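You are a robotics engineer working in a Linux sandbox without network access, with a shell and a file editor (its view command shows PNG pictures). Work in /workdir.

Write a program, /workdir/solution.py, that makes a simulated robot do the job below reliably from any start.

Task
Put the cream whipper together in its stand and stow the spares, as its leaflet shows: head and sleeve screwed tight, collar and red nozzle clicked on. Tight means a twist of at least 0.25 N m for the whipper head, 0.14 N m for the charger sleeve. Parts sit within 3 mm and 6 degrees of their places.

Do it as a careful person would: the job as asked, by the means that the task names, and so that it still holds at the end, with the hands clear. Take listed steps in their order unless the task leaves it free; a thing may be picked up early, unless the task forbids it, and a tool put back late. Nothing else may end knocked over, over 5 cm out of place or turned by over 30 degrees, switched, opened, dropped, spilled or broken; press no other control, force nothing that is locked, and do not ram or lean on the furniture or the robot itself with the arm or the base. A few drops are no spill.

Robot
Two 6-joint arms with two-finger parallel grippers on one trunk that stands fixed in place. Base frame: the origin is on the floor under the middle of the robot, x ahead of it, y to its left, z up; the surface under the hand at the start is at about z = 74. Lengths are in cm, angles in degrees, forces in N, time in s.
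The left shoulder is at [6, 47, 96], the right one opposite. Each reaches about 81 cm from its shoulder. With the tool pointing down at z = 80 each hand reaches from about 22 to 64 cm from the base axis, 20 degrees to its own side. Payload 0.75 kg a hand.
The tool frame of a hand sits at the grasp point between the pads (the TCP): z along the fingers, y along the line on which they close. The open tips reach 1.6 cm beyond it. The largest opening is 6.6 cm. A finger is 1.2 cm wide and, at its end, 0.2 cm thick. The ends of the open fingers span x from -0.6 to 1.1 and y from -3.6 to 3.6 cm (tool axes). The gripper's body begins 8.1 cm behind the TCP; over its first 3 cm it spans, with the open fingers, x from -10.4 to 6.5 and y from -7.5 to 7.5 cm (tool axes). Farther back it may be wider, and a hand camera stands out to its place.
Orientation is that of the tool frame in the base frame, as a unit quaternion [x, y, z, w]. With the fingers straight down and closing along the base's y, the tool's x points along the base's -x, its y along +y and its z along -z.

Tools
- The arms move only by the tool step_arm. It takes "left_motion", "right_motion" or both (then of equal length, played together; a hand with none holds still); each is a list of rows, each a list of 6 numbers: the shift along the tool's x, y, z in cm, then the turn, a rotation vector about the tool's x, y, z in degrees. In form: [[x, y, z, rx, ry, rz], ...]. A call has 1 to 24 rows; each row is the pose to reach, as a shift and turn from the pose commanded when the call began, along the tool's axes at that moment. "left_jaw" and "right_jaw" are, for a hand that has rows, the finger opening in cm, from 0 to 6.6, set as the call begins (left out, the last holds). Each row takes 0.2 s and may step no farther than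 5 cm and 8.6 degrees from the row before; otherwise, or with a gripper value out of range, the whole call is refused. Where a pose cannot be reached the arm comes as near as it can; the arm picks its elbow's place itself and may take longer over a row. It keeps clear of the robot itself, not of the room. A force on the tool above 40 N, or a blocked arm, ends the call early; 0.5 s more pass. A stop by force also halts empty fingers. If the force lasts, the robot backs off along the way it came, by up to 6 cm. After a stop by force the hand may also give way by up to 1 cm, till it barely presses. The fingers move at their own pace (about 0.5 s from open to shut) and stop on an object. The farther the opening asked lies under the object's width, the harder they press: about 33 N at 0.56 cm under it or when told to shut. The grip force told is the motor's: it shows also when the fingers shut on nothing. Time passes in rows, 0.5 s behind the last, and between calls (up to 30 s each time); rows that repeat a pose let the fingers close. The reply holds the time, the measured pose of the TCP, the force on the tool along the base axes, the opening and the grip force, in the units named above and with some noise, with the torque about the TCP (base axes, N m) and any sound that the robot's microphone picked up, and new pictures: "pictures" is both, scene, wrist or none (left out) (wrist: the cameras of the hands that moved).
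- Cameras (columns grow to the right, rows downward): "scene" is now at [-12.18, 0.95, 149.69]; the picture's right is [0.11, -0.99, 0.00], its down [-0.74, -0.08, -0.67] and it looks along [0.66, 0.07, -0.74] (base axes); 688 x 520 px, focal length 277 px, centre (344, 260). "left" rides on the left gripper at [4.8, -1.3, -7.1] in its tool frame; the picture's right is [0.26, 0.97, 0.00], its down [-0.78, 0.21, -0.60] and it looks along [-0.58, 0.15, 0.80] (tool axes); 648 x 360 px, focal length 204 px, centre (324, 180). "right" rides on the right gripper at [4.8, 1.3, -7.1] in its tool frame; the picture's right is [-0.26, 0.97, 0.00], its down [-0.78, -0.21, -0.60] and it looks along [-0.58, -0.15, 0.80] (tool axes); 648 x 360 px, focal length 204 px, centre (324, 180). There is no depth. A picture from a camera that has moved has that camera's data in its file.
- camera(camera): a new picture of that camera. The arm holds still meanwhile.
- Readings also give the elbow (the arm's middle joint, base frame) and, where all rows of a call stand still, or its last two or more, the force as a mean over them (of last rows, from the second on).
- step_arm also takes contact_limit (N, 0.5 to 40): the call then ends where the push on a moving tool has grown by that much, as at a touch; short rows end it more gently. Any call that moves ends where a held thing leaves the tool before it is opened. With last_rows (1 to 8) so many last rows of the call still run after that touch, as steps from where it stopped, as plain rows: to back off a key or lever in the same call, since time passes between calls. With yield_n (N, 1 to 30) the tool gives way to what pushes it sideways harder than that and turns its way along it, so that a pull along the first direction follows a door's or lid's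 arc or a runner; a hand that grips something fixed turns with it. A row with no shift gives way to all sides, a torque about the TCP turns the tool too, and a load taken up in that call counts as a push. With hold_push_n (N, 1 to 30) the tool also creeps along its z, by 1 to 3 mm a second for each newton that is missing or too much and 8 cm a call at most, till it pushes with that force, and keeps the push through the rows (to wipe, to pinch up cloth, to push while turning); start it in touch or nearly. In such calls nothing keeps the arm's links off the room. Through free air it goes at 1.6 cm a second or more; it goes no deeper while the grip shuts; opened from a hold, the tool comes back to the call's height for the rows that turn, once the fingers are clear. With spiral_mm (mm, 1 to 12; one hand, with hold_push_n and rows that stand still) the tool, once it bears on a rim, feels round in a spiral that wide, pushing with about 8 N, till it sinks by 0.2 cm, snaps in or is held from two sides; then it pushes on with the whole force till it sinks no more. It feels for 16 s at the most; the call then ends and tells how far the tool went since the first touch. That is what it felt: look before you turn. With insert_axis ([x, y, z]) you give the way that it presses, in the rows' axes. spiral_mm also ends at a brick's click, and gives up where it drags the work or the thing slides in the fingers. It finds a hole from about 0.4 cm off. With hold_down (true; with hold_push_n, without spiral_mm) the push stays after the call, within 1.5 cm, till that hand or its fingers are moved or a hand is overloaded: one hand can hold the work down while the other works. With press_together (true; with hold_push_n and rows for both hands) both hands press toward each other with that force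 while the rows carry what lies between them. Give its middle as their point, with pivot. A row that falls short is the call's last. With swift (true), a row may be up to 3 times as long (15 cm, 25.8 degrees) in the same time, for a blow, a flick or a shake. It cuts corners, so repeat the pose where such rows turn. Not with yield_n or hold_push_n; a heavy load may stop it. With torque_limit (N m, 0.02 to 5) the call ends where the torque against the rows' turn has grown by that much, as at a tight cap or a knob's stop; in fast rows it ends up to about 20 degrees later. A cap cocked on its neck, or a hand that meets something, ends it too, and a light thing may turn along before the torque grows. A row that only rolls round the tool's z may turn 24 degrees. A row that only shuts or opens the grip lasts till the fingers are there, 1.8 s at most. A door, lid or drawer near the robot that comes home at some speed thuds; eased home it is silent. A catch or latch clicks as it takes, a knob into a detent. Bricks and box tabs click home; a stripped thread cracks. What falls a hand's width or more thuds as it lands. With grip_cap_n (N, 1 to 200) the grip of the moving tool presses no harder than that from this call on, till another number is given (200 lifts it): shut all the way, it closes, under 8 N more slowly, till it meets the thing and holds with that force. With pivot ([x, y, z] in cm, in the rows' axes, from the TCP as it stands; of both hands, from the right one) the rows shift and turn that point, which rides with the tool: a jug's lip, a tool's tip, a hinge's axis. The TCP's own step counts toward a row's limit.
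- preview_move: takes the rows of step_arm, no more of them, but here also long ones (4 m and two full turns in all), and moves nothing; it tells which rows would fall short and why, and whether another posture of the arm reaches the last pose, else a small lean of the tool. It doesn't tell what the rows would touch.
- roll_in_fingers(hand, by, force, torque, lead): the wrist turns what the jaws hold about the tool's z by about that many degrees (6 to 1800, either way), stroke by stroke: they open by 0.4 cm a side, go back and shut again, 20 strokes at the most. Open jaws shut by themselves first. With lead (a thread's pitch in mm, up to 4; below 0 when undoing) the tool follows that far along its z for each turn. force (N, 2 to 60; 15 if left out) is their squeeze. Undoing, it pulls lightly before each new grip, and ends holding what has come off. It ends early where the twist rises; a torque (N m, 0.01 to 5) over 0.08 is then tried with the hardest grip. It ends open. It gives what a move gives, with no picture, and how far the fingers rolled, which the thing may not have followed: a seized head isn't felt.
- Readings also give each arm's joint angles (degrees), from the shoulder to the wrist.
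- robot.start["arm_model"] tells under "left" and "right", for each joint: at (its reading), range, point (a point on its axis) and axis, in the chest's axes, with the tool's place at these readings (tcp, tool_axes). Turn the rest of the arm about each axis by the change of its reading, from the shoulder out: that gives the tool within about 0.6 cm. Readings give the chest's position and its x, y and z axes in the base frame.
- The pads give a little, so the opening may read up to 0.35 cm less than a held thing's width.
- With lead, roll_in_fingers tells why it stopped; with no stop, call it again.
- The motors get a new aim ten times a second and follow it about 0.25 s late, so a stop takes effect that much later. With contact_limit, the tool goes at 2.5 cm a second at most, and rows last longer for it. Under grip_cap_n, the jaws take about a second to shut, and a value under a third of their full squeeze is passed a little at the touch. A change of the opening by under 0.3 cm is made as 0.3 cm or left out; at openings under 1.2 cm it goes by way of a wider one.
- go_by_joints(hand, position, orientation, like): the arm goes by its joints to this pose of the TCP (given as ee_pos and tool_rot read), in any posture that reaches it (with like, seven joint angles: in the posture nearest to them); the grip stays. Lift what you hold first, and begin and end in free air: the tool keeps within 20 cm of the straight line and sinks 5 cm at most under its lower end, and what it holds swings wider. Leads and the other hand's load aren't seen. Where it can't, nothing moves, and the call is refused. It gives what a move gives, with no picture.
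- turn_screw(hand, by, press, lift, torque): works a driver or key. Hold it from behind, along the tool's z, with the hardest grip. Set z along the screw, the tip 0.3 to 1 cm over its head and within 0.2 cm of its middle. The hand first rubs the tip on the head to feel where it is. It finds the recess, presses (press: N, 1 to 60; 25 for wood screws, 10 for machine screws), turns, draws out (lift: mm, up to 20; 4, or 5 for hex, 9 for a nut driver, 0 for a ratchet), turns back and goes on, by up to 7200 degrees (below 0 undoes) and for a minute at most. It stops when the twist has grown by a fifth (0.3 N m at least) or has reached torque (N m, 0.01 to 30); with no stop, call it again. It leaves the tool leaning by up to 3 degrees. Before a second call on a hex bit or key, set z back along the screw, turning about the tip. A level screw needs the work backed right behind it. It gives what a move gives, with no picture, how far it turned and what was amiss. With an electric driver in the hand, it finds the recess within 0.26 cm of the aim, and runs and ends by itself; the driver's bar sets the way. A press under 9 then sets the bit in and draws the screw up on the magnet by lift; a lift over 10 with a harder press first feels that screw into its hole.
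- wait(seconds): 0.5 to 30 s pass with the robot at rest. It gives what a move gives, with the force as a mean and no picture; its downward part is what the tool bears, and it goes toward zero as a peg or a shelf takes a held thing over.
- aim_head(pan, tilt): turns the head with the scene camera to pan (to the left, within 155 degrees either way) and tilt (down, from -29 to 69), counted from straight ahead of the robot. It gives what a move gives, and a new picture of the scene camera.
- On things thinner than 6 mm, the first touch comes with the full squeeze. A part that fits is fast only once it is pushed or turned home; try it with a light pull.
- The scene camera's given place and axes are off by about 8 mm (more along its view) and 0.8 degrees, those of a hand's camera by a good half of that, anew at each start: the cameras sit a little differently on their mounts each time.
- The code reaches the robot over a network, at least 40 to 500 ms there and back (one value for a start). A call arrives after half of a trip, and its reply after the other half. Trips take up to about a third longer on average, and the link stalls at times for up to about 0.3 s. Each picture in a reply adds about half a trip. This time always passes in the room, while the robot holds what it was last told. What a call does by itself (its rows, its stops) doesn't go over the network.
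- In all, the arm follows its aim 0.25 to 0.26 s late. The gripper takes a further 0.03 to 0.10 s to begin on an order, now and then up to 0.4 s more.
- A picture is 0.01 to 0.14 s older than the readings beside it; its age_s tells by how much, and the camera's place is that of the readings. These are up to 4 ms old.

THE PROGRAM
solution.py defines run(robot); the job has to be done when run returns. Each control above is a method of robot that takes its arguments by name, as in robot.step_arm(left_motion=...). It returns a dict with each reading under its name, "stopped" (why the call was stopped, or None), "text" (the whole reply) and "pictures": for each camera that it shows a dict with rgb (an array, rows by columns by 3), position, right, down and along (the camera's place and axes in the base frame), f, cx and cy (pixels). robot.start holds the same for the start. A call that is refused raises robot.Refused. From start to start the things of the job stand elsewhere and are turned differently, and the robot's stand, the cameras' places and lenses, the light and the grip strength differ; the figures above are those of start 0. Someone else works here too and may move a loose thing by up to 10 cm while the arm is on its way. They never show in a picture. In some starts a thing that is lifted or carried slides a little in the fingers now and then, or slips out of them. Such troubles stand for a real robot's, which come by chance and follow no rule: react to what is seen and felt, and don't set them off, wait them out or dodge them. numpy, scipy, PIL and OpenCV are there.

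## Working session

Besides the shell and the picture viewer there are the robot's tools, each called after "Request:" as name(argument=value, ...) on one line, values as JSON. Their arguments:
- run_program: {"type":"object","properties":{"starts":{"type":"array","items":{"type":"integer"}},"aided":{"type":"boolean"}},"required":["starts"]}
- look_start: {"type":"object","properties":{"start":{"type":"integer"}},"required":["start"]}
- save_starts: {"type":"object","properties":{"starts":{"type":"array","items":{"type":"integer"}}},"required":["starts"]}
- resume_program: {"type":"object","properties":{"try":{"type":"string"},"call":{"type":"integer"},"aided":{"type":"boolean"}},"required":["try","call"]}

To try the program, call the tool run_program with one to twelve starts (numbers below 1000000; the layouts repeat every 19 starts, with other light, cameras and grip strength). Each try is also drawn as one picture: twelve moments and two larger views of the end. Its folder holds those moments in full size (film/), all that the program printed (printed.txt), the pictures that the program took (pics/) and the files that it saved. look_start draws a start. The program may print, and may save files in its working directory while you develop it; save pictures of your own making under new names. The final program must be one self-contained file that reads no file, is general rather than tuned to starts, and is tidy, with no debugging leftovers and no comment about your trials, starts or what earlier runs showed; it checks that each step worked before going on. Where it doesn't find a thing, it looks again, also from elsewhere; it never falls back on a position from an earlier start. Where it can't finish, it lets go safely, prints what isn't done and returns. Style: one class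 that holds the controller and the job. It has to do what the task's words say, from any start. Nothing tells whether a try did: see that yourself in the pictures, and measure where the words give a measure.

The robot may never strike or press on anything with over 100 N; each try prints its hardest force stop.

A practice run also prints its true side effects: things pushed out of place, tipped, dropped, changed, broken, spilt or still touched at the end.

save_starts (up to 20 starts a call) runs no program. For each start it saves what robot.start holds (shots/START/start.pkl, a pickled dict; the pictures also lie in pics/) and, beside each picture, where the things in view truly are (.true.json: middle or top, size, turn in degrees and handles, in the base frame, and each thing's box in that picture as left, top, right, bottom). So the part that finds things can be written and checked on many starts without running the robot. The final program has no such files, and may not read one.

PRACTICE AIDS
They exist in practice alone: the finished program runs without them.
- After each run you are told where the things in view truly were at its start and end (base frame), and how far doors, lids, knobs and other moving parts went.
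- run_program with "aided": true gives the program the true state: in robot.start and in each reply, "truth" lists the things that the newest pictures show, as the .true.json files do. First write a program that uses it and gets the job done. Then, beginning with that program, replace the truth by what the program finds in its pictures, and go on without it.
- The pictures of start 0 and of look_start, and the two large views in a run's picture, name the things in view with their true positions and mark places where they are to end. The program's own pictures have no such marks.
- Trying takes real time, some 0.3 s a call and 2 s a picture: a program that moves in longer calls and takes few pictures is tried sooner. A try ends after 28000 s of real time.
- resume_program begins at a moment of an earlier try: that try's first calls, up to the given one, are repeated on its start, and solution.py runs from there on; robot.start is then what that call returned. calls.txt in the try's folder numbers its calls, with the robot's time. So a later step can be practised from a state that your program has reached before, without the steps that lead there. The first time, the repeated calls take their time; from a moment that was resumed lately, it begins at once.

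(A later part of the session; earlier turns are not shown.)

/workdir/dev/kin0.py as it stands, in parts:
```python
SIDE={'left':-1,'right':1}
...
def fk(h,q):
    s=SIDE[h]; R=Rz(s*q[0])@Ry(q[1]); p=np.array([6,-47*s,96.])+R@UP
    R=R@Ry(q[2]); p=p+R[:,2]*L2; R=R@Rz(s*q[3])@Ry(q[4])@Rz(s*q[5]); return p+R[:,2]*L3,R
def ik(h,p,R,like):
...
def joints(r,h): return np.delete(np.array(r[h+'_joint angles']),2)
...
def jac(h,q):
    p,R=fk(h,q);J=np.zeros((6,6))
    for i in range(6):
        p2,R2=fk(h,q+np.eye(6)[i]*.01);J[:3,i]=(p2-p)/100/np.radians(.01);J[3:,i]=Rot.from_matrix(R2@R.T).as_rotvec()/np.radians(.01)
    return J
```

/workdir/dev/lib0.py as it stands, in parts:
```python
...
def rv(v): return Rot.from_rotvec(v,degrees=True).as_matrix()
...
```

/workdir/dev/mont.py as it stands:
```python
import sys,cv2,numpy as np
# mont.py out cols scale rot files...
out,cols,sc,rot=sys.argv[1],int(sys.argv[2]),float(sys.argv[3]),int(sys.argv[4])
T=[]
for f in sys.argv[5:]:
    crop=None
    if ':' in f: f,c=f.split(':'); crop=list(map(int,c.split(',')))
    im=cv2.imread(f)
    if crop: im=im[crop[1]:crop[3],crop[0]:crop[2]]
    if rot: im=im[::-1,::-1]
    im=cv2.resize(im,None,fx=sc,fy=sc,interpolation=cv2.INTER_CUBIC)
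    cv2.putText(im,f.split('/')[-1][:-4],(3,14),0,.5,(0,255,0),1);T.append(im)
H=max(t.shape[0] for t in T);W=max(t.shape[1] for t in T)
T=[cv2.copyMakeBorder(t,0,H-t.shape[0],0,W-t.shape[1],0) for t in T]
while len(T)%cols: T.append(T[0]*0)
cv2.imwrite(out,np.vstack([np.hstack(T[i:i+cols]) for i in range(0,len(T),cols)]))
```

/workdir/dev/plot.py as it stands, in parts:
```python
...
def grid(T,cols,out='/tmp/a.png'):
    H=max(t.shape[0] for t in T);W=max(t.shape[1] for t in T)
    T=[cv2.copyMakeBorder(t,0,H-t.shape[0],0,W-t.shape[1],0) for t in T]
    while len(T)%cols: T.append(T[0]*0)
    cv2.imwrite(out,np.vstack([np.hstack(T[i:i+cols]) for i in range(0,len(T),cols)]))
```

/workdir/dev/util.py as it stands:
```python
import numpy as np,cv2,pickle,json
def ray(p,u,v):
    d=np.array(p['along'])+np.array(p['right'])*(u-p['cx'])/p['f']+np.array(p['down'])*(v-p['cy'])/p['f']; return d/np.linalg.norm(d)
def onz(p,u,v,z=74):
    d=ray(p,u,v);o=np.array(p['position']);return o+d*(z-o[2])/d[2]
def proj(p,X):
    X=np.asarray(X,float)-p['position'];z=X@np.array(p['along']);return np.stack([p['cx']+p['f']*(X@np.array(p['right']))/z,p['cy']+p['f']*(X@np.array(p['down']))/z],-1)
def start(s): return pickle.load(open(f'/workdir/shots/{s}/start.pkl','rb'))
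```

View /tmp/a.png

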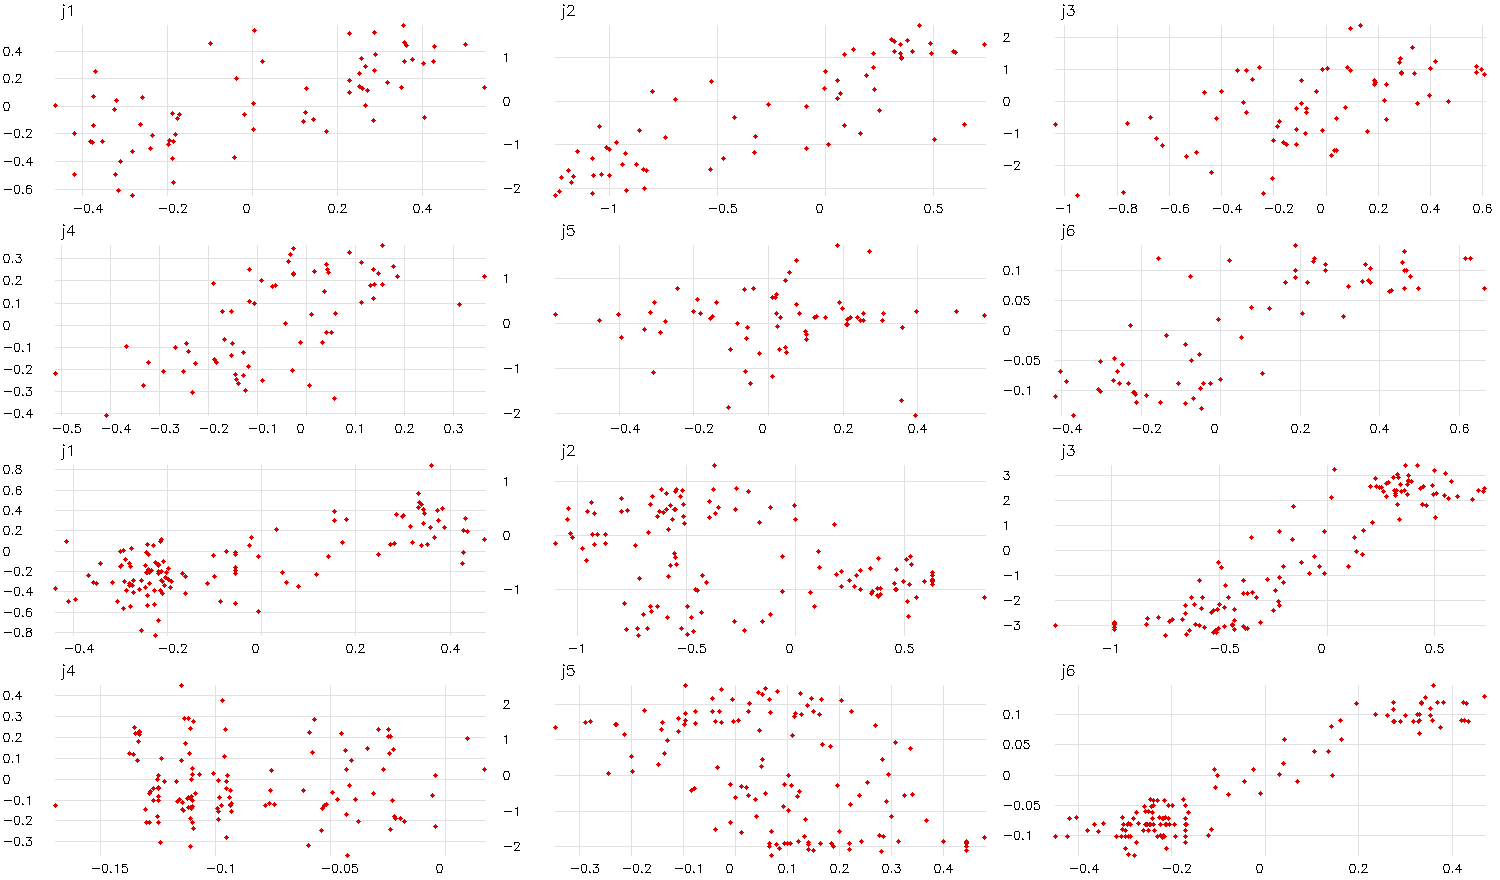

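Request:
run_program(starts=[1,2,10], aided=true)

```text
start 1: the program ran to its end; ended at 343 s after 192 calls; force stops 0; side effects: none; picture: runs/006_start1/film.png
truly, at the start (base frame, cm): whipper stand middle [50.0, 1.5, 76.3], turned -88.0 degrees; whipper flask middle [36.7, 13.1, 79.7], turned -156.0 degrees; neck seal middle [57.1, 32.2, 74.5], turned 169.0 degrees; valve pin middle [37.5, -7.9, 74.8], turned -145.0 degrees; white nozzle middle [42.1, 23.7, 75.1], turned -76.0 degrees; blue nozzle middle [35.0, 3.9, 75.1], turned 137.0 degrees; cream charger middle [36.3, -12.8, 77.2], turned -53.0 degrees; cream charger middle [52.0, -15.6, 77.2], turned 58.0 degrees; cream charger middle [41.7, -29.3, 77.2], turned 159.0 degrees; cream charger middle [30.3, -9.4, 77.2], turned 18.0 degrees; whipper head middle [32.9, 23.5, 76.6], turned 10.0 degrees; valve collar middle [41.1, 28.4, 75.0], turned 26.0 degrees; red nozzle middle [51.3, 19.8, 74.8], turned 93.0 degrees; charger sleeve middle [37.9, -2.3, 75.5], turned 39.0 degrees; charger block middle [44.0, -22.0, 76.0], turned -90.0 degrees; cacao liqueur bottle middle [44.0, -36.0, 82.0], turned -90.0 degrees
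truly, at the end (base frame, cm): whipper stand middle [50.0, 1.5, 76.3], turned -88.0 degrees; whipper flask middle [36.7, 13.1, 79.7], turned -156.0 degrees; neck seal middle [57.1, 32.2, 74.5], turned 169.0 degrees; valve pin middle [37.5, -7.9, 74.8], turned -145.0 degrees; white nozzle middle [42.1, 23.7, 75.1], turned -76.0 degrees; blue nozzle middle [35.0, 3.9, 75.1], turned 137.0 degrees; cream charger middle [36.3, -12.8, 77.2], turned -53.0 degrees; cream charger middle [52.0, -15.6, 77.2], turned 58.0 degrees; cream charger middle [41.7, -29.3, 77.2], turned 159.0 degrees; cream charger middle [30.3, -9.4, 77.2], turned 18.0 degrees; whipper head middle [32.9, 23.5, 76.6], turned 10.0 degrees; valve collar middle [41.1, 28.4, 75.0], turned 26.0 degrees; red nozzle middle [51.3, 19.8, 74.8], turned 93.0 degrees; charger sleeve middle [37.9, -2.3, 75.5], turned 39.0 degrees; blue curacao bottle middle [44.0, -44.5, 82.0], turned -90.0 degrees; brass jigger middle [34.0, -44.5, 77.7], turned -90.0 degrees
195.3386836051941

start 2: the program ran to its end; ended at 301 s after 192 calls; force stops 0; side effects: none; picture: runs/006_start2/film.png
truly, at the start (base frame, cm): whipper stand middle [47.6, 2.2, 76.3], turned -91.0 degrees; whipper flask middle [43.6, 18.4, 79.7], turned 176.0 degrees; neck seal middle [31.8, 11.8, 74.5], turned 49.0 degrees; valve pin middle [37.5, -16.5, 74.8], turned -154.0 degrees; white nozzle middle [44.1, -33.9, 75.1], turned 94.0 degrees; blue nozzle middle [45.5, -17.3, 75.1], turned -20.0 degrees; cream charger middle [34.4, -9.8, 77.2], turned 21.0 degrees; cream charger middle [30.0, -15.6, 77.2], turned 41.0 degrees; cream charger middle [29.0, -2.6, 77.2], turned 144.0 degrees; cream charger middle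 [37.2, -33.0, 77.2], turned 159.0 degrees; whipper head middle [52.5, 29.5, 76.6], turned 139.0 degrees; valve collar middle [44.1, 29.4, 75.0], turned -165.0 degrees; red nozzle middle [25.8, 24.2, 74.8], turned -109.0 degrees; charger sleeve middle [36.9, -1.6, 75.5], turned 160.0 degrees; charger block middle [39.0, -27.0, 76.0], turned -90.0 degrees; cacao liqueur bottle middle [39.0, -41.0, 82.0], turned -90.0 degrees
truly, at the end (base frame, cm): whipper stand middle [47.6, 2.2, 76.3], turned -91.0 degrees; whipper flask middle [43.6, 18.4, 79.7], turned 176.0 degrees; neck seal middle [31.8, 11.8, 74.5], turned 49.0 degrees; valve pin middle [37.5, -16.5, 74.8], turned -154.0 degrees; white nozzle middle [44.1, -33.9, 75.1], turned 94.0 degrees; blue nozzle middle [45.5, -17.3, 75.1], turned -20.0 degrees; cream charger middle [34.4, -9.8, 77.2], turned 21.0 degrees; cream charger middle [30.0, -15.6, 77.2], turned 41.0 degrees; cream charger middle [29.0, -2.6, 77.2], turned 144.0 degrees; cream charger middle [37.2, -33.0, 77.2], turned 159.0 degrees; whipper head middle [52.5, 29.5, 76.6], turned 139.0 degrees; valve collar middle [44.1, 29.4, 75.0], turned -165.0 degrees; red nozzle middle [25.8, 24.2, 74.8], turned -109.0 degrees; charger sleeve middle [36.9, -1.6, 75.5], turned 160.0 degrees; cacao liqueur bottle middle [39.0, -41.0, 82.0], turned -90.0 degrees; blue curacao bottle middle [39.0, -49.5, 82.0], turned -90.0 degrees
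170.11527228355408

start 10: the program ran to its end; ended at 289 s after 192 calls; force stops 0; side effects: none; picture: runs/006_start10/film.png
truly, at the start (base frame, cm): whipper stand middle [50.0, 15.5, 76.3], turned -90.0 degrees; whipper flask middle [49.3, 36.3, 79.7], turned 116.0 degrees; neck seal middle [38.4, 16.2, 74.5], turned 72.0 degrees; valve pin middle [57.6, 14.5, 74.8], turned -3.0 degrees; white nozzle middle [37.3, -6.1, 75.1], turned 140.0 degrees; blue nozzle middle [41.6, 6.4, 75.1], turned 67.0 degrees; cream charger middle [50.8, -4.7, 77.2], turned -140.0 degrees; cream charger middle [42.5, 0.5, 77.2], turned -147.0 degrees; cream charger middle [50.8, -19.2, 77.2], turned -59.0 degrees; cream charger middle [36.5, -0.5, 77.2], turned 160.0 degrees; whipper head middle [53.0, 47.2, 76.6], turned 127.0 degrees; valve collar middle [41.2, 38.6, 75.0], turned -158.0 degrees; red nozzle middle [45.6, -3.6, 74.8], turned -18.0 degrees; charger sleeve middle [30.4, 0.3, 75.5], turned 53.0 degrees; charger block middle [44.0, -12.0, 76.0], turned -90.0 degrees; cacao liqueur bottle middle [44.0, -26.0, 82.0], turned -90.0 degrees
truly, at the end (base frame, cm): whipper stand middle [50.0, 15.5, 76.3], turned -90.0 degrees; whipper flask middle [49.3, 36.3, 79.7], turned 116.0 degrees; neck seal middle [38.4, 16.2, 74.5], turned 72.0 degrees; valve pin middle [57.6, 14.5, 74.8], turned -3.0 degrees; white nozzle middle [37.3, -6.1, 75.1], turned 140.0 degrees; blue nozzle middle [41.6, 6.4, 75.1], turned 67.0 degrees; cream charger middle [50.8, -4.7, 77.2], turned -140.0 degrees; cream charger middle [42.5, 0.5, 77.2], turned -147.0 degrees; cream charger middle [50.8, -19.2, 77.2], turned -59.0 degrees; cream charger middle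 [36.5, -0.5, 77.2], turned 160.0 degrees; whipper head middle [53.0, 47.2, 76.6], turned 127.0 degrees; valve collar middle [41.2, 38.6, 75.0], turned -158.0 degrees; red nozzle middle [45.6, -3.6, 74.8], turned -18.0 degrees; charger sleeve middle [30.4, 0.3, 75.5], turned 53.0 degrees; blue curacao bottle middle [44.0, -34.5, 82.0], turned -90.0 degrees; brass jigger middle [34.0, -34.5, 77.7], turned -90.0 degrees
167.57758593559265
```

```bash
cd /workdir; cd runs/006_start10/pics; python3 /workdir/dev/mont.py /tmp/a.png 3 1 0 $(ls *left.png | sed -n '2,7p') $(ls *right.png | sed -n '2,4p'); cd /workdir; python3 - <<'E'
import sys;sys.path.insert(0,'dev')
from util import *;from lib0 import *
np.set_printoptions(precision=3,suppress=True,linewidth=200)
for s in range(0,19,2):
    st=start(s);o=[st['pictures']['scene']['position'],st['pictures']['scene']['f']]
    for h in('left','right'):
        p=st['pictures'][h];R=np.array(st['arm_model'][h]['tool_axes']).T
        o+=[p['f'],R.T@(p['position']-st[h+'_ee_pos']),Rot.from_matrix(R.T@np.c_[p['right'],p['down'],p['along']]).as_rotvec(degrees=True)]
    print(s,*o,st['chest position'])
E
```

```text
0 [-12.18   0.95 149.69] 277.4 204.5 [ 4.82  -1.283 -7.029] [-31.067 -23.919  72.399] 204.5 [ 4.828  1.366 -7.211] [-25.602 -33.327 100.76 ] [0.02, -0.01, 96.0]
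2 [-13.03  -0.72 148.57] 271.4 204.5 [ 4.856 -1.298 -7.016] [-31.27  -23.978  72.408] 204.5 [ 4.854  1.37  -7.206] [-25.8   -33.323 100.79 ] [-0.0, 0.01, 96.01]
4 [-11.65   0.16 150.47] 289.4 204.5 [ 4.829 -1.309 -7.063] [-31.132 -23.913  72.417] 204.5 [ 4.804  1.347 -7.191] [-25.641 -33.287 100.77 ] [-0.01, -0.01, 96.01]
6 [-11.84   1.8  150.46] 310.4 204.5 [ 4.855 -1.28  -7.036] [-31.159 -23.954  72.446] 204.5 [ 4.828  1.366 -7.221] [-25.695 -33.361 100.805] [-0.01, 0.0, 96.01]
8 [-13.63   1.3  148.04] 264.2 204.5 [ 4.84  -1.327 -7.011] [-31.141 -23.969  72.49 ] 204.5 [ 4.848  1.397 -7.205] [-25.669 -33.361 100.842] [-0.0, -0.01, 96.01]
10 [-12.08   1.8  150.04] 352.0 204.5 [ 4.838 -1.301 -7.028] [-31.185 -24.026  72.411] 204.5 [ 4.834  1.349 -7.203] [-25.709 -33.41  100.828] [0.0, 0.02, 95.99]
12 [-13.02  -0.86 148.61] 333.4 204.5 [ 4.826 -1.313 -7.034] [-31.242 -24.032  72.314] 204.5 [ 4.812  1.371 -7.218] [-25.806 -33.396 100.699] [-0.0, 0.0, 95.99]
14 [-13.21   0.89 148.4 ] 320.2 204.5 [ 4.847 -1.287 -7.023] [-31.152 -24.102  72.542] 204.5 [ 4.844  1.387 -7.209] [-25.708 -33.476 100.892] [0.01, 0.01, 95.99]
16 [-13.08   0.79 148.53] 334.7 204.5 [ 4.872 -1.314 -7.052] [-31.213 -23.957  72.429] 204.5 [ 4.848  1.372 -7.209] [-25.743 -33.338 100.79 ] [0.01, 0.0, 96.0]
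18 [-11.69   0.48 150.43] 337.6 204.5 [ 4.849 -1.293 -7.023] [-31.193 -24.038  72.448] 204.5 [ 4.823  1.4   -7.193] [-25.693 -33.435 100.809] [-0.01, 0.0, 96.0]
```

View /tmp/a.png

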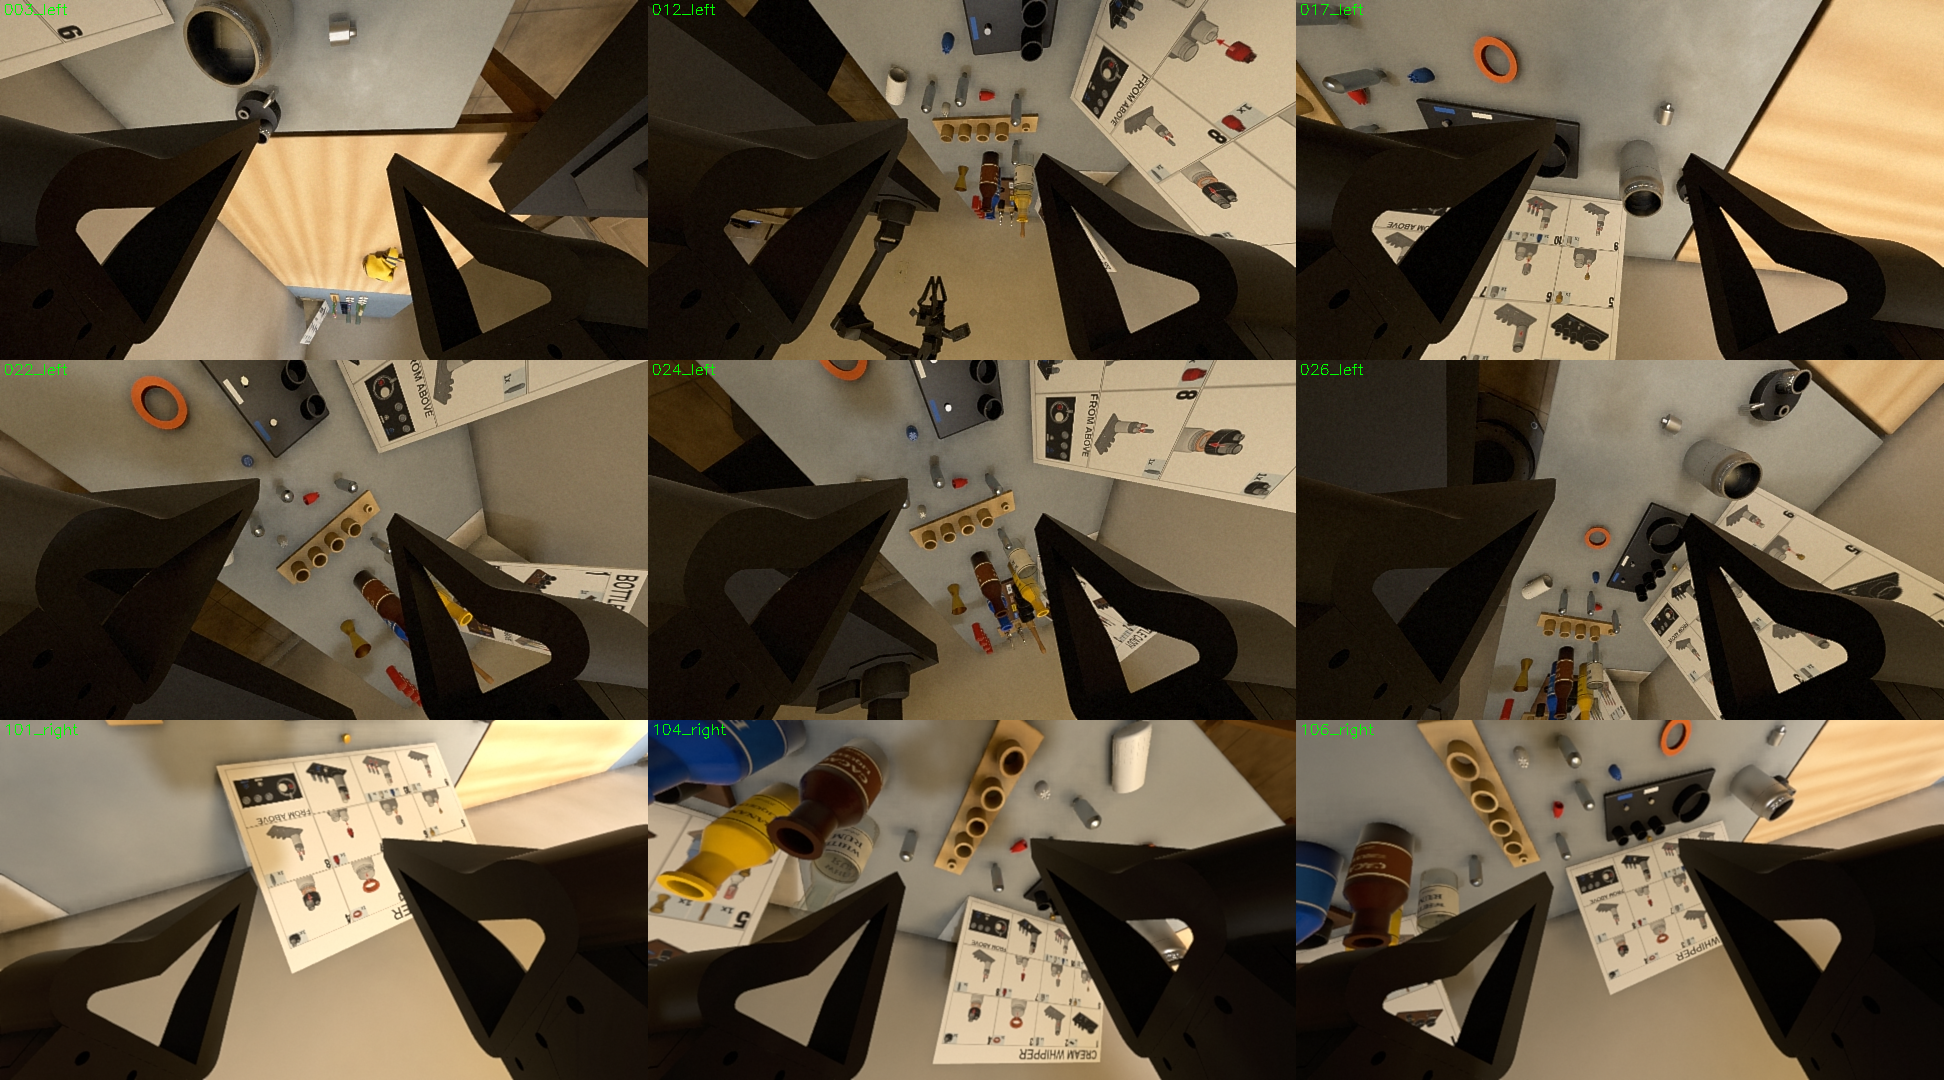

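```bash
cd /workdir; python3 - <<'E'
import sys;sys.path.insert(0,'dev')
from util import *;from lib0 import *;from plot import *
np.set_printoptions(precision=3,suppress=True,linewidth=200)
T=[]
for s in (1,2,10):
  L=pickle.load(open(f'runs/006_start{s}/log.pkl','rb'))
  for h in('left','right'):
    A=[];ims=[]
    for n,k,r in L:
        if h in r['pictures']:
            p=r['pictures'][h];R=Rot.from_quat(r[h+'_tool_rot']).as_matrix();ims.append(p['rgb'])
            pf,Rf=fk(h,joints(r,h))
            A.append(np.r_[R.T@(p['position']-r[h+'_ee_pos']),Rot.from_matrix(R.T@np.c_[p['right'],p['down'],p['along']]).as_rotvec(degrees=True),R.T@(pf-r[h+'_ee_pos']),Rot.from_matrix(R.T@Rf).as_rotvec(degrees=True)])
    print(s,h,np.mean(A,0),'\n      ',np.std(A,0))
    T.append((np.clip(np.mean(ims,0)/140,0,1)**.6*255).astype(np.uint8)[...,::-1].copy())
for h in('left','right'):
    M=np.mean([cv2.GaussianBlur(start(s)['pictures'][h]['rgb'].max(2),(0,0),1)<55 for s in range(19)],0)
    T.append(cv2.cvtColor((M*255).astype(np.uint8),cv2.COLOR_GRAY2BGR))
grid(T,2)
E
```

```text
1 left [  4.838  -1.304  -7.032 -31.191 -23.957  72.369   0.008  -0.003   0.008   0.007   0.03    0.039] 
       [0.014 0.017 0.017 0.074 0.051 0.044 0.019 0.027 0.028 0.056 0.069 0.056]
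1 right [  4.826   1.382  -7.206 -25.693 -33.343 100.738   0.014   0.004   0.009   0.011   0.054  -0.035] 
       [0.016 0.018 0.01  0.052 0.08  0.048 0.026 0.027 0.033 0.067 0.078 0.064]
2 left [  4.846  -1.299  -7.035 -31.173 -23.971  72.455   0.016  -0.002   0.009   0.008   0.067   0.047] 
       [0.016 0.013 0.014 0.085 0.082 0.052 0.031 0.024 0.028 0.065 0.049 0.067]
2 right [  4.824   1.373  -7.206 -25.666 -33.364 100.797   0.004  -0.003   0.001   0.005   0.067  -0.036] 
       [0.019 0.019 0.016 0.083 0.078 0.046 0.028 0.028 0.037 0.052 0.054 0.055]
10 left [  4.843  -1.306  -7.038 -31.167 -24.002  72.444   0.003  -0.004  -0.      0.007   0.031   0.03 ] 
       [0.017 0.017 0.018 0.056 0.065 0.059 0.026 0.026 0.024 0.056 0.059 0.077]
10 right [  4.826   1.375  -7.201 -25.669 -33.361 100.804   0.012  -0.008   0.001   0.006   0.056  -0.045] 
       [0.016 0.021 0.012 0.074 0.059 0.058 0.027 0.025 0.028 0.061 0.061 0.059]
```

View /tmp/a.png

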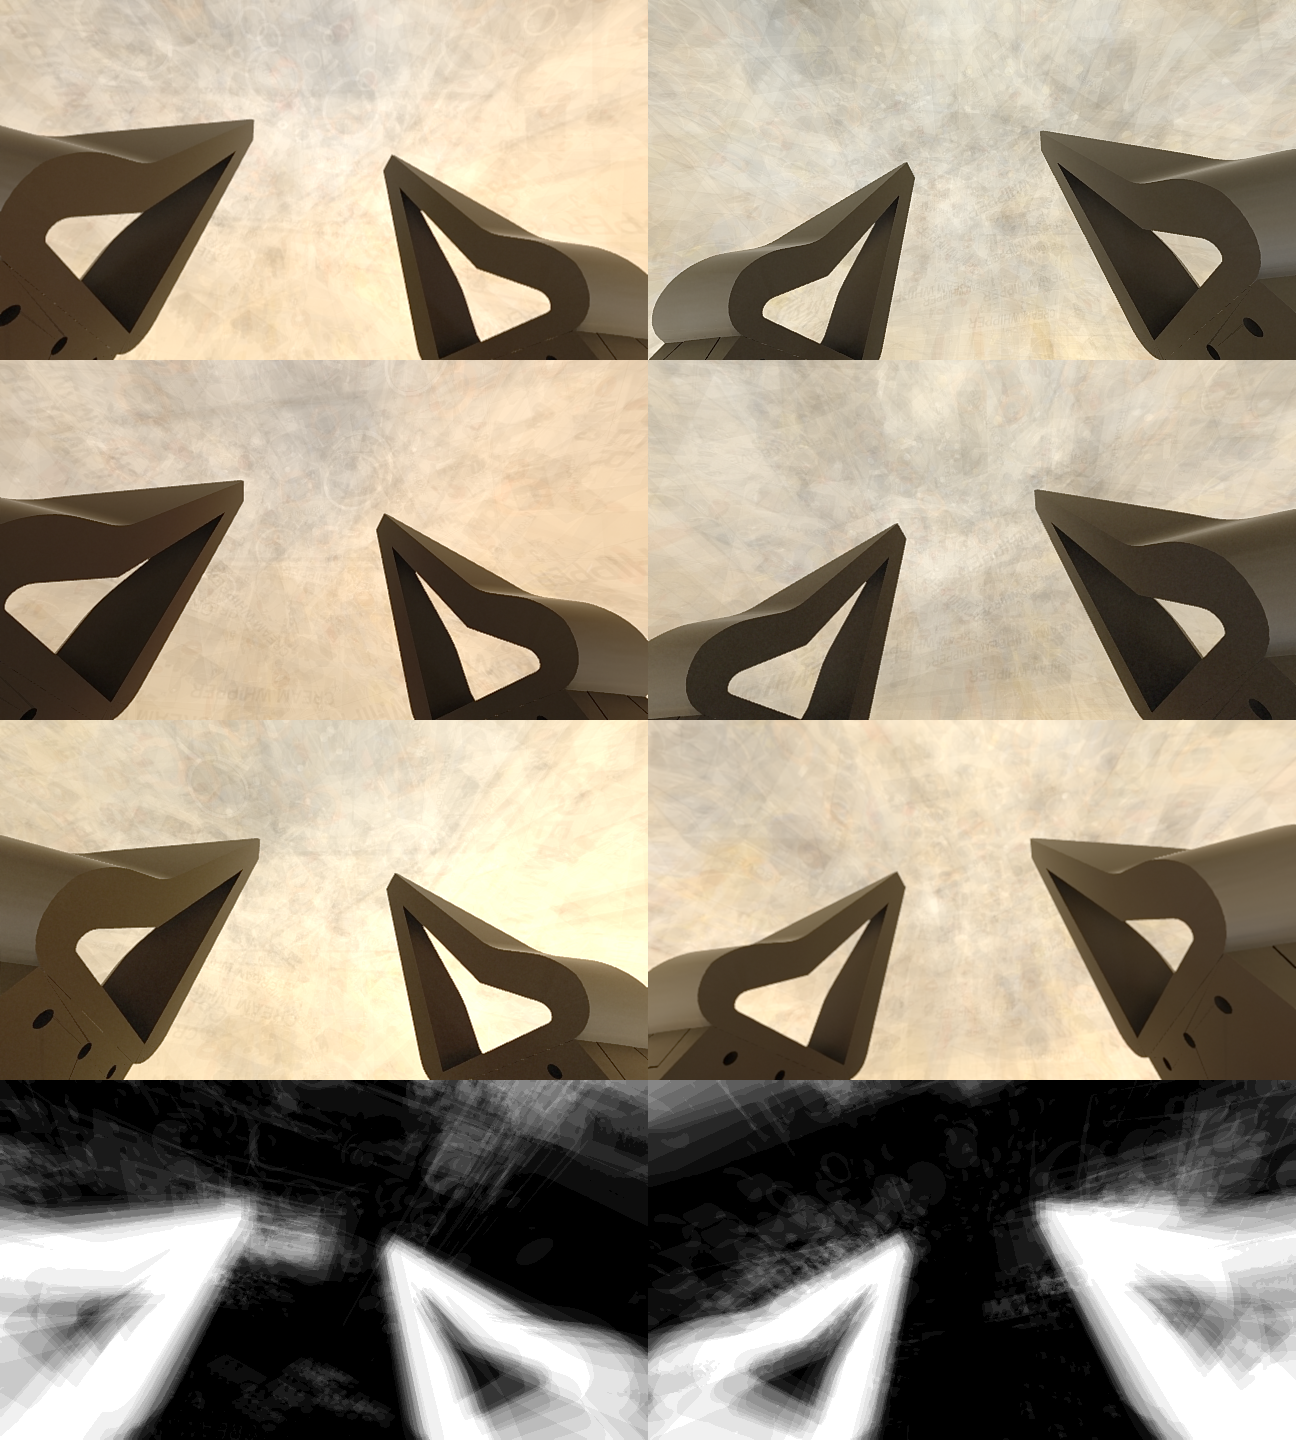

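```bash
cd /workdir; cat > dev/ba0.py <<'E'
import sys;sys.path.insert(0,'/workdir/dev')
from util import *;from lib0 import *;from plot import *
import scipy.sparse as sp
from scipy.sparse.linalg import spsolve
np.set_printoptions(precision=2,suppress=True,linewidth=200,floatmode='fixed',sign=' ')
def views(path):
    L=pickle.load(open(path,'rb'));V=[]
    for n,k,r in L:
        for c,p in r['pictures'].items(): V.append(dict(p,cam=c,r=r,R=Rot.from_matrix(np.c_[p['right'],p['down'],p['along']]).as_matrix()))
    return L,V
def tracks(V):
    sift=cv2.SIFT_create(contrastThreshold=.02,enable_precise_upscale=True)
    for h in('left','right','scene'):
        m=None
        if h!='scene' and sum(v['cam']==h for v in V)>0:
            m=np.percentile([v['rgb'].max(2) for v in V if v['cam']==h],70,axis=0)>95; m=cv2.erode(m.astype(np.uint8),np.ones((13,13)))
        for v in V:
            if v['cam']==h:
                kp,d=sift.detectAndCompute(cv2.cvtColor(v['rgb'],cv2.COLOR_RGB2GRAY),m)
                v['uv']=np.array([k.pt for k in kp]);v['sz']=np.array([k.size for k in kp]);v['d']=np.sqrt(d/d.sum(1,keepdims=True))
                v['ray']=np.array([ray(v,*u) for u in v['uv']])
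    E=[]
    for i,a in enumerate(V):
        for j,b in enumerate(V[:i]):
            S=a['d']@b['d'].T;k=S.argmax(1);s=np.sort(S,1)[:,-2:];D=np.sqrt(np.maximum(2-2*s,0))
            ok=np.where((D[:,1]<.8*D[:,0])&(S.argmax(0)[k]==np.arange(len(k))))[0]
            t=b['position']-a['position']
            if np.linalg.norm(t)>2:
                n=np.cross(t,a['ray'][ok]);n/=np.linalg.norm(n,axis=1,keepdims=True);ok=ok[np.abs((n*b['ray'][k[ok]]).sum(1))<.15]
            if len(ok)<14: continue
            Em,inl=cv2.findEssentialMat((a['uv'][ok]-[a['cx'],a['cy']])/a['f'],(b['uv'][k[ok]]-[b['cx'],b['cy']])/b['f'],np.eye(3),cv2.RANSAC,.999,1.2/204)
            if inl is None or inl.sum()<12: continue
            E+=[(D[o,1],(i,o),(j,k[o])) for o in ok[inl[:,0]>0]]
    own={}
    for d,x,y in sorted(E):
        A=own.setdefault(x,dict([x]));B_=own.setdefault(y,dict([y]))
        if A is B_ or set(A)&set(B_): continue
        A.update(B_)
        for z in B_.items(): own[z]=A
    return [t for t in {id(t):t for t in own.values()}.values() if len(t)>=3]
def solve(V,T,fix_int=False):
    X=[];obs=[]
    for t in T:
        D=np.array([V[i]['ray'][k] for i,k in t.items()]);O=np.array([V[i]['position'] for i in t]);M=np.eye(3)-D[:,:,None]*D[:,None]
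        if np.linalg.eigvalsh(M.mean(0))[0]<.01: continue
        x=np.linalg.solve(M.sum(0),np.einsum('nij,nj->i',M,O))
        if (((x-O)*D).sum(1)/np.linalg.norm(x-O,axis=1)).min()<.98: continue
        obs+=[(i,len(X),*V[i]['uv'][k],V[i]['sz'][k]) for i,k in t.items()];X.append(x)
    X=np.array(X);obs=np.array(obs);ci=obs[:,0].astype(int);pi=obs[:,1].astype(int);uv=obs[:,2:4];sig=.25+.04*obs[:,4]
    P0=np.array([v['position'] for v in V]);R0=np.array([v['R'] for v in V]);kind=np.array([['left','right','scene'].index(v['cam']) for v in V])
    F=np.array([[v['f'],v['cx']-.5,v['cy']-.5] for v in V]);C=np.zeros((len(V),6));K=np.zeros((3,4))
    def f(C,K,X):
        R=Rot.from_rotvec(C[:,3:],degrees=True).as_matrix()@R0;Y=np.einsum('nji,nj->ni',R[ci],X[pi]-(P0+C[:,:3])[ci]);x=Y[:,:2]/Y[:,2:];k=K[kind[ci]]
        return x*(1+k[:,3:]/100*(x*x).sum(1,keepdims=True))*(F[ci,:1]+k[:,:1])+F[ci,1:]+k[:,1:3]-uv
    n=len(V)*6+12;N=len(ci)
    for it in range(25):
        r=f(C,K,X);e=np.linalg.norm(r,axis=1)/sig;w=1/np.sqrt(1+(e/max(1.5,30*.6**it))**2)/sig
        rows=[];cols=[];vals=[]
        for j in range(6): vals.append((f(C+np.eye(6)[j]*1e-4,K,X)-r)*1e4);cols.append(ci*6+j)
        for j in range(4): vals.append((f(C,K+np.eye(4)[j]*1e-4,X)-r)*1e4);cols.append(n-12+kind[ci]*4+j)
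        for j in range(3): vals.append((f(C,K,X+np.eye(3)[j]*1e-4)-r)*1e4);cols.append(n+pi*3+j)
        J=sp.csr_matrix(((np.array(vals)*w[:,None]).ravel(),(np.tile(np.arange(2*N),13),np.repeat(np.array(cols).ravel(),2))),shape=(2*N,n+X.size))
        pw=np.r_[np.tile([.3,.3,.3,.1,.1,.1],len(V)),np.full(12,1e6 if fix_int else .01),np.full(X.size,1e-4)];x=np.r_[C.ravel(),K.ravel(),np.zeros(X.size)]
        H=(J.T@J+sp.diags(pw)).tocsc();d=-spsolve(H,J.T@(r*w[:,None]).ravel()+pw*x,permc_spec='MMD_AT_PLUS_A')
        C+=d[:n-12].reshape(-1,6);K+=d[n-12:n].reshape(3,4);X+=d[n:].reshape(-1,3)
    print('pts',len(X),'obs',N,'median px',np.median(np.linalg.norm(r,axis=1)).round(2),'\nK',K)
    for i,v in enumerate(V): v['P']=P0[i]+C[i,:3];v['RR']=rv(C[i,3:])@R0[i];v['n']=((ci==i)&(e<3)).sum();v['dC']=C[i]
    return X,K
if __name__=='__main__':
    for run in sys.argv[1:]:
        L,V=views(f'/workdir/runs/{run}/log.pkl');T=tracks(V);X,K=solve(V,T)
        pickle.dump((V,X,K,T),open(f'/tmp/ba_{run}.pkl','wb'))
E
time python3 dev/ba0.py 006_start1 006_start2 006_start10; python3 - <<'E'
import sys;sys.path.insert(0,'/workdir/dev')
from ba0 import *
V,X,K,T=pickle.load(open('/tmp/ba_006_start1.pkl','rb'))
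for v in V[:26]+V[-8:]: print(v['cam'][0],'%4d'%v['n'],v['dC'],'' if v['cam']=='scene' else joints(v['r'],v['cam']).round().astype(int))
E
```

```text
pts 779 obs 4797 median px 0.29 
K [[-0.40 -0.13  0.09 -0.11]
 [-0.23  0.21  0.08 -0.14]
 [ 0.54 -0.55 -0.39 -0.34]]
pts 761 obs 4837 median px 0.27 
K [[-0.12 -0.24 -0.19 -0.07]
 [-0.37  0.20 -0.39 -0.11]
 [ 3.67 -1.59  1.07 -0.23]]
pts 935 obs 5976 median px 0.28 
K [[-0.62  0.18 -0.16 -0.06]
 [ 0.27  0.41 -0.04  0.03]
 [ 2.05 -0.70 -0.59 -0.04]]
s  112 [-1.00  0.71 -2.54 -0.79 -1.90 -0.48] 
r   49 [-0.61 -0.24  0.64  5.05  1.02 -2.23] [ 45  24  77   0  80  44]
l   90 [ 0.29  0.18  0.34 -3.28  1.36  2.27] [ 42  15  84   0  83  42]
l    0 [ 0.00  0.00  0.00  0.00  0.00  0.00] [ 22   3 110 -14  64  98]
l  116 [ 0.11  0.24  0.66 -4.72  1.13  1.36] [ 24  32  64  33  80 -93]
l   47 [ 0.44 -0.21  0.14 -4.01  0.56  2.92] [ 27  -2 112   1  66  21]
l  131 [ 0.02  0.71 -0.35 -3.04  2.50  1.91] [ 58  30  63 -20  70 -76]
l  135 [-0.10  0.47 -0.08 -3.80  2.12  1.63] [ 46  22  72  -1  66 -75]
l   97 [ 0.12 -0.30 -0.59 -4.27  1.21  2.39] [ 34 -14 116  -6  73 -45]
l  205 [ 0.40  0.80 -0.43 -2.11  1.86  2.45] [ 72  21  76 -37  68  80]
l  228 [ 0.72  1.08 -0.01 -2.12  2.37  2.59] [ 67  24  76 -28  54 114]
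l   42 [ 0.23  0.14  0.21 -3.05  1.49  2.38] [43 -1 99 -6 81 75]
l   23 [ 0.47  0.73  0.84 -4.06  2.19  1.06] [  25   35   56   29   84  156]
l   94 [ 0.32  0.10  0.52 -4.78 -0.77  2.61] [   5    5  102   30   54   27]
l  101 [ 0.47  0.05 -0.17 -2.83  1.62  3.59] [ 53 -15 127 -26  49  77]
l   99 [ 0.08  0.40  0.54 -4.24  0.40  1.98] [ 23  13  84  12  62  61]
l  156 [ 0.34  0.51  0.54 -3.79  1.84  2.03] [45 30 68  8 54 -3]
l  127 [ 0.29 -0.22  0.14 -4.66 -0.06  2.54] [ 17  -3 106   9  60  13]
l  100 [ 0.25  0.22 -0.02 -2.85  2.44  2.56] [ 56  17  88   7  65 -54]
l  103 [-0.31  0.19 -0.35 -4.77  0.72  2.17] [ 26  15  83 -20  65 -76]
l   30 [-0.03  0.41  0.37 -3.21  0.29  2.60] [  35   22   83    0   66  108]
l  140 [ 0.12  0.36  0.38 -4.06  0.93  0.98] [ 36  49  32  -4  97 -21]
l   50 [ 0.02  0.53 -0.51 -2.99  2.35  3.17] [ 57   9 101 -16  62 -82]
l  115 [ 0.54 -0.54 -0.18 -5.01 -0.71  2.26] [  6 -29 130  16  56   0]
l   35 [-0.05  0.38  0.53 -2.92  0.68  1.88] [  36   34   61    0   86  116]
r  135 [-0.73 -0.82  0.94  4.76  0.34 -0.88] [ 38  40  39  11  68  20]
r   59 [-0.25 -0.72  0.63  5.06  0.60 -1.64] [ 40  41  43  27  88 -45]
r   37 [ 0.54 -0.97 -0.48  1.79  3.50 -2.41] [ 77  24  83 -46  61 -66]
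r   58 [-0.62 -0.09  0.41  4.49  1.77 -1.27] [ 54  14  78  -7  80 133]
r  117 [-0.44 -0.46  0.06  4.22  1.66 -1.93] [ 57  16  80   1  63   8]
r    4 [ 5.20 -1.43 -1.61  5.63 -2.39  3.58] [  38    6  100   23   68 -134]
s  129 [-0.83  0.67 -2.21 -0.75 -1.70 -0.49] 
s  165 [-0.74  0.40 -2.35 -0.59 -1.82 -0.43] 
s  158 [-0.90  0.63 -2.51 -0.76 -1.74 -0.42] 
real	0m37.919s
user	0m53.230s
sys	0m1.192s
```

```bash
cd /workdir; cat > dev/fit0.py <<'E'
import sys;sys.path.insert(0,'/workdir/dev')
from ba0 import *
from scipy.optimize import least_squares
MOUNT={'left':(np.array([4.842,-1.303,-7.035]),rv([-31.177,-23.977,72.423])),'right':(np.array([4.825,1.377,-7.204]),rv([-25.676,-33.356,100.78]))}
for run in sys.argv[1:]:
    V,X,K,T=pickle.load(open(f'/tmp/ba_{run}.pkl','rb')); X,K=solve(V,T,True)
    W=[v for v in V if v['cam']!='scene' and v['n']>60]
    for v in W:
        h=v['cam'];R=v['R']@MOUNT[h][1].T;v['q']=ik(h,v['position']-R@MOUNT[h][0],R,joints(v['r'],h));J=jac(h,v['q']);v['g']=-J[2]
    def model(x,v):
        h=v['cam'];a=x[7:].reshape(2,-1)[int(h=='right')]
        p,R=fk(h,v['q']+a[:6]+a[12:18]*v['g'])
        sh=np.array([6,-47*SIDE[h],96]);Rb=rv([a[18],a[19],0]);p=sh+Rb@(p-sh)+a[20:23];R=Rb@R
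        return p+R@(MOUNT[h][0]+a[6:9]),R@rv(a[9:12])@MOUNT[h][1]
    c0=np.array([45,0,80])
    for name,sg,sb in(('offsets',1e-4,1e-4),('+sag',10,1e-4),('+base',1e-4,3),('both',10,3)):
        sig=np.r_[[50]*7,np.tile(np.r_[[5]*6,[.4]*3,[.5]*3,[sg]*6,[sb]*5],2)]
        def res(x):
            o=[]
            for v in W:
                p,R=model(x,v);G=rv(x[3:6]);o.append(np.r_[p-(c0+(1+x[6]/100)*G@(v['P']-c0)+x[:3]),Rot.from_matrix(R@(G@v['RR']).T).as_rotvec(degrees=True)])
            return np.r_[(np.array(o)/np.repeat([.07,.1],3)).ravel(),x/sig]
        s=least_squares(res,np.zeros(len(sig)),x_scale=sig,max_nfev=12);o=s.fun[:-len(sig)].reshape(-1,6)*np.repeat([.07,.1],3)
        print(name,'rms',o.std(0),'gauge',s.x[:7])
        if name in('offsets','both','+sag'):
            for a in s.x[7:].reshape(2,-1): print('   off',a[:6],'mnt',a[6:12],'sag',a[13:17],'base',a[18:] if sb>1 else '')
E
python3 dev/fit0.py 006_start1 006_start2 006_start10 | grep -v "^K\|^ \["
```

```text
pts 779 obs 4797 median px 0.29 
offsets rms [ 0.08  0.06  0.09  0.11  0.14  0.10] gauge [-0.29  0.20  0.06  0.44  1.25  0.73  1.43]
   off [-1.72 -0.50 -0.17  4.18  0.85  0.68] mnt [-0.04  0.11 -0.33  0.02 -0.34 -0.02] sag [-0.00 -0.00 -0.00 -0.00] base 
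   off [-1.76 -1.14  0.67  5.59 -1.23 -1.14] mnt [ 0.55 -0.15 -0.39 -0.00 -0.02  0.03] sag [ 0.00 -0.00 -0.00 -0.00] base 
+sag rms [ 0.08  0.06  0.08  0.12  0.11  0.08] gauge [-0.23  0.10  0.18  0.37  1.12  0.67  1.47]
   off [-1.67 -0.30 -0.72  4.19  0.89  0.67] mnt [-0.04  0.11 -0.35  0.01 -0.32 -0.02] sag [-0.37  1.14 -2.59 -1.33] base 
   off [-1.81 -1.54  0.55  5.49 -1.04 -1.14] mnt [ 0.55 -0.12 -0.44  0.05 -0.02  0.03] sag [ 0.52  0.48 -0.63 -2.41] base 
+base rms [ 0.04  0.05  0.06  0.07  0.10  0.06] gauge [-0.20  0.34 -0.55  0.42  1.48  0.67  1.98]
both rms [ 0.04  0.05  0.06  0.07  0.09  0.06] gauge [-0.20  0.32 -0.56  0.40  1.48  0.66  1.97]
   off [-1.63  0.34 -0.67  4.12  0.76  0.70] mnt [-0.01  0.12 -0.15 -0.00 -0.33 -0.02] sag [-0.29  0.83 -0.29 -1.06] base [-0.34 -0.04  0.04  0.41 -0.07]
   off [-1.46 -0.34 -0.23  5.20 -1.22 -0.70] mnt [ 0.47 -0.09 -0.02 -0.04  0.00  0.02] sag [ 0.14  1.26  0.30 -0.38] base [ 0.45  0.03 -0.04 -0.41  0.07]
pts 761 obs 4837 median px 0.27 
offsets rms [ 0.06  0.08  0.09  0.08  0.14  0.07] gauge [ 0.01  0.71  0.02  1.35  0.39 -1.97  0.07]
   off [-0.78  0.09 -0.42  1.48  0.09 -3.14] mnt [-0.02  0.40 -0.13 -0.72  0.06 -0.02] sag [-0.00 -0.00 -0.00 -0.00] base 
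   off [-0.33 -0.25  0.03  2.00 -2.41  3.90] mnt [ 0.26  0.19  0.13 -0.15 -0.23  0.02] sag [ 0.00 -0.00 -0.00  0.00] base 
+sag rms [ 0.06  0.07  0.09  0.09  0.12  0.08] gauge [ 0.05  0.65  0.11  1.31  0.30 -2.00  0.08]
   off [-0.75  0.10 -0.54  1.47  0.10 -3.14] mnt [-0.01  0.41 -0.15 -0.73  0.08 -0.02] sag [-0.04  0.11 -1.78 -0.35] base 
   off [-0.33 -0.46  0.57  1.92 -2.43  3.93] mnt [ 0.27  0.19  0.09 -0.14 -0.24  0.02] sag [ 0.30 -1.59 -0.40  1.51] base 
+base rms [ 0.06  0.06  0.07  0.08  0.11  0.07] gauge [ 0.08  0.75 -0.33  1.39  0.47 -2.02  0.43]
both rms [ 0.06  0.06  0.07  0.07  0.10  0.07] gauge [ 0.11  0.77 -0.28  1.40  0.41 -2.01  0.40]
   off [-0.67  0.46 -0.48  1.51  0.06 -3.07] mnt [ 0.00  0.41 -0.10 -0.74  0.07 -0.02] sag [-0.05 -0.22 -0.38 -0.07] base [-0.06 -0.17  0.10  0.26 -0.10]
   off [-0.19  0.51 -0.34  1.77 -2.56  4.07] mnt [ 0.28  0.20  0.31 -0.12 -0.26  0.03] sag [-0.35 -0.35 -0.24  1.72] base [ 0.22  0.16 -0.10 -0.26  0.10]
pts 935 obs 5976 median px 0.28 
offsets rms [ 0.06  0.07  0.09  0.10  0.13  0.09] gauge [-0.81  0.30 -0.52  0.59  0.98 -0.66  0.54]
   off [-0.02  0.43 -0.07 -1.21  2.97 -0.04] mnt [-0.04 -0.08 -0.06  0.13 -0.37  0.01] sag [ 0.00  0.00  0.00 -0.00] base 
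   off [ 0.51  0.50 -0.08 -0.70  1.28  3.13] mnt [-0.17  0.21 -0.38 -0.02  0.44 -0.00] sag [-0.00  0.00  0.00  0.00] base 
+sag rms [ 0.06  0.07  0.09  0.09  0.12  0.09] gauge [-0.84  0.32 -0.58  0.61  1.03 -0.66  0.52]
   off [-0.03  0.43 -0.45 -1.21  3.06 -0.03] mnt [-0.05 -0.08 -0.04  0.14 -0.38  0.01] sag [-0.01  1.21  1.28 -1.80] base 
   off [ 0.52  0.62 -0.21 -0.65  1.25  3.13] mnt [-0.17  0.20 -0.35 -0.03  0.45 -0.00] sag [-0.16  0.39  0.41 -0.14] base 
+base rms [ 0.06  0.07  0.09  0.10  0.12  0.09] gauge [-0.80  0.26 -0.36  0.65  0.86 -0.71  0.40]
both rms [ 0.06  0.07  0.09  0.08  0.11  0.09] gauge [-0.79  0.30 -0.41  0.71  0.88 -0.71  0.41]
   off [ 0.02  0.43 -0.32 -1.16  3.06 -0.03] mnt [-0.06 -0.08 -0.05  0.15 -0.38  0.01] sag [-0.01  1.03  1.57 -1.68] base [ 0.09 -0.25  0.09 -0.04  0.08]
   off [ 0.43  0.22 -0.36 -0.75  1.33  3.11] mnt [-0.18  0.20 -0.39 -0.06  0.41 -0.00] sag [-0.30  0.68 -0.78 -0.31] base [-0.23  0.24 -0.09  0.04 -0.08]
```

```bash
cd /workdir
python3 - <<'E'
import sys;sys.path.insert(0,'/workdir/dev')
from ba0 import *
MOUNT={'left':(np.array([4.842,-1.303,-7.035]),rv([-31.177,-23.977,72.423])),'right':(np.array([4.825,1.377,-7.204]),rv([-25.676,-33.356,100.78]))}
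M={(1,'left'):[-.03,.11,-.25,0,-.33,0],(10,'left'):[-.05,-.08,-.05,.14,-.38,0],(10,'right'):[-.17,.2,-.38,-.03,.44,0]}
T=[]
for (s,h),m in M.items():
    L,V=views(f'runs/006_start{s}/log.pkl');im=np.mean([v['rgb'] for v in V if v['cam']==h],0);im=(np.clip(im/140,0,1)**.6*255).astype(np.uint8)[...,::-1].copy()
    p=MOUNT[h][0]+m[:3];R=rv(m[3:])@MOUNT[h][1]
    for y in(-3.3,3.3):
        z,x=np.mgrid[-9:2.5:.02,-4:4:.02];Y=(np.dstack([x,x*0+y,z])-p)@R;uv=(Y[...,:2]/Y[...,2:]*204.5+[323.5,179.5]).astype(np.float32)
        o=cv2.remap(im,uv[...,0],uv[...,1],cv2.INTER_LINEAR)
        for a in range(-4,4): cv2.line(o,((a+4)*50,0),((a+4)*50,600),(0,160,0) if a else (0,0,255),1)
        for a in range(-9,3): cv2.line(o,(0,(a+9)*50),(400,(a+9)*50),(0,160,0) if a else (0,0,255),1)
        T.append(o)
grid(T[::2]+T[1::2],3)
E
```

```text
(no output)
```

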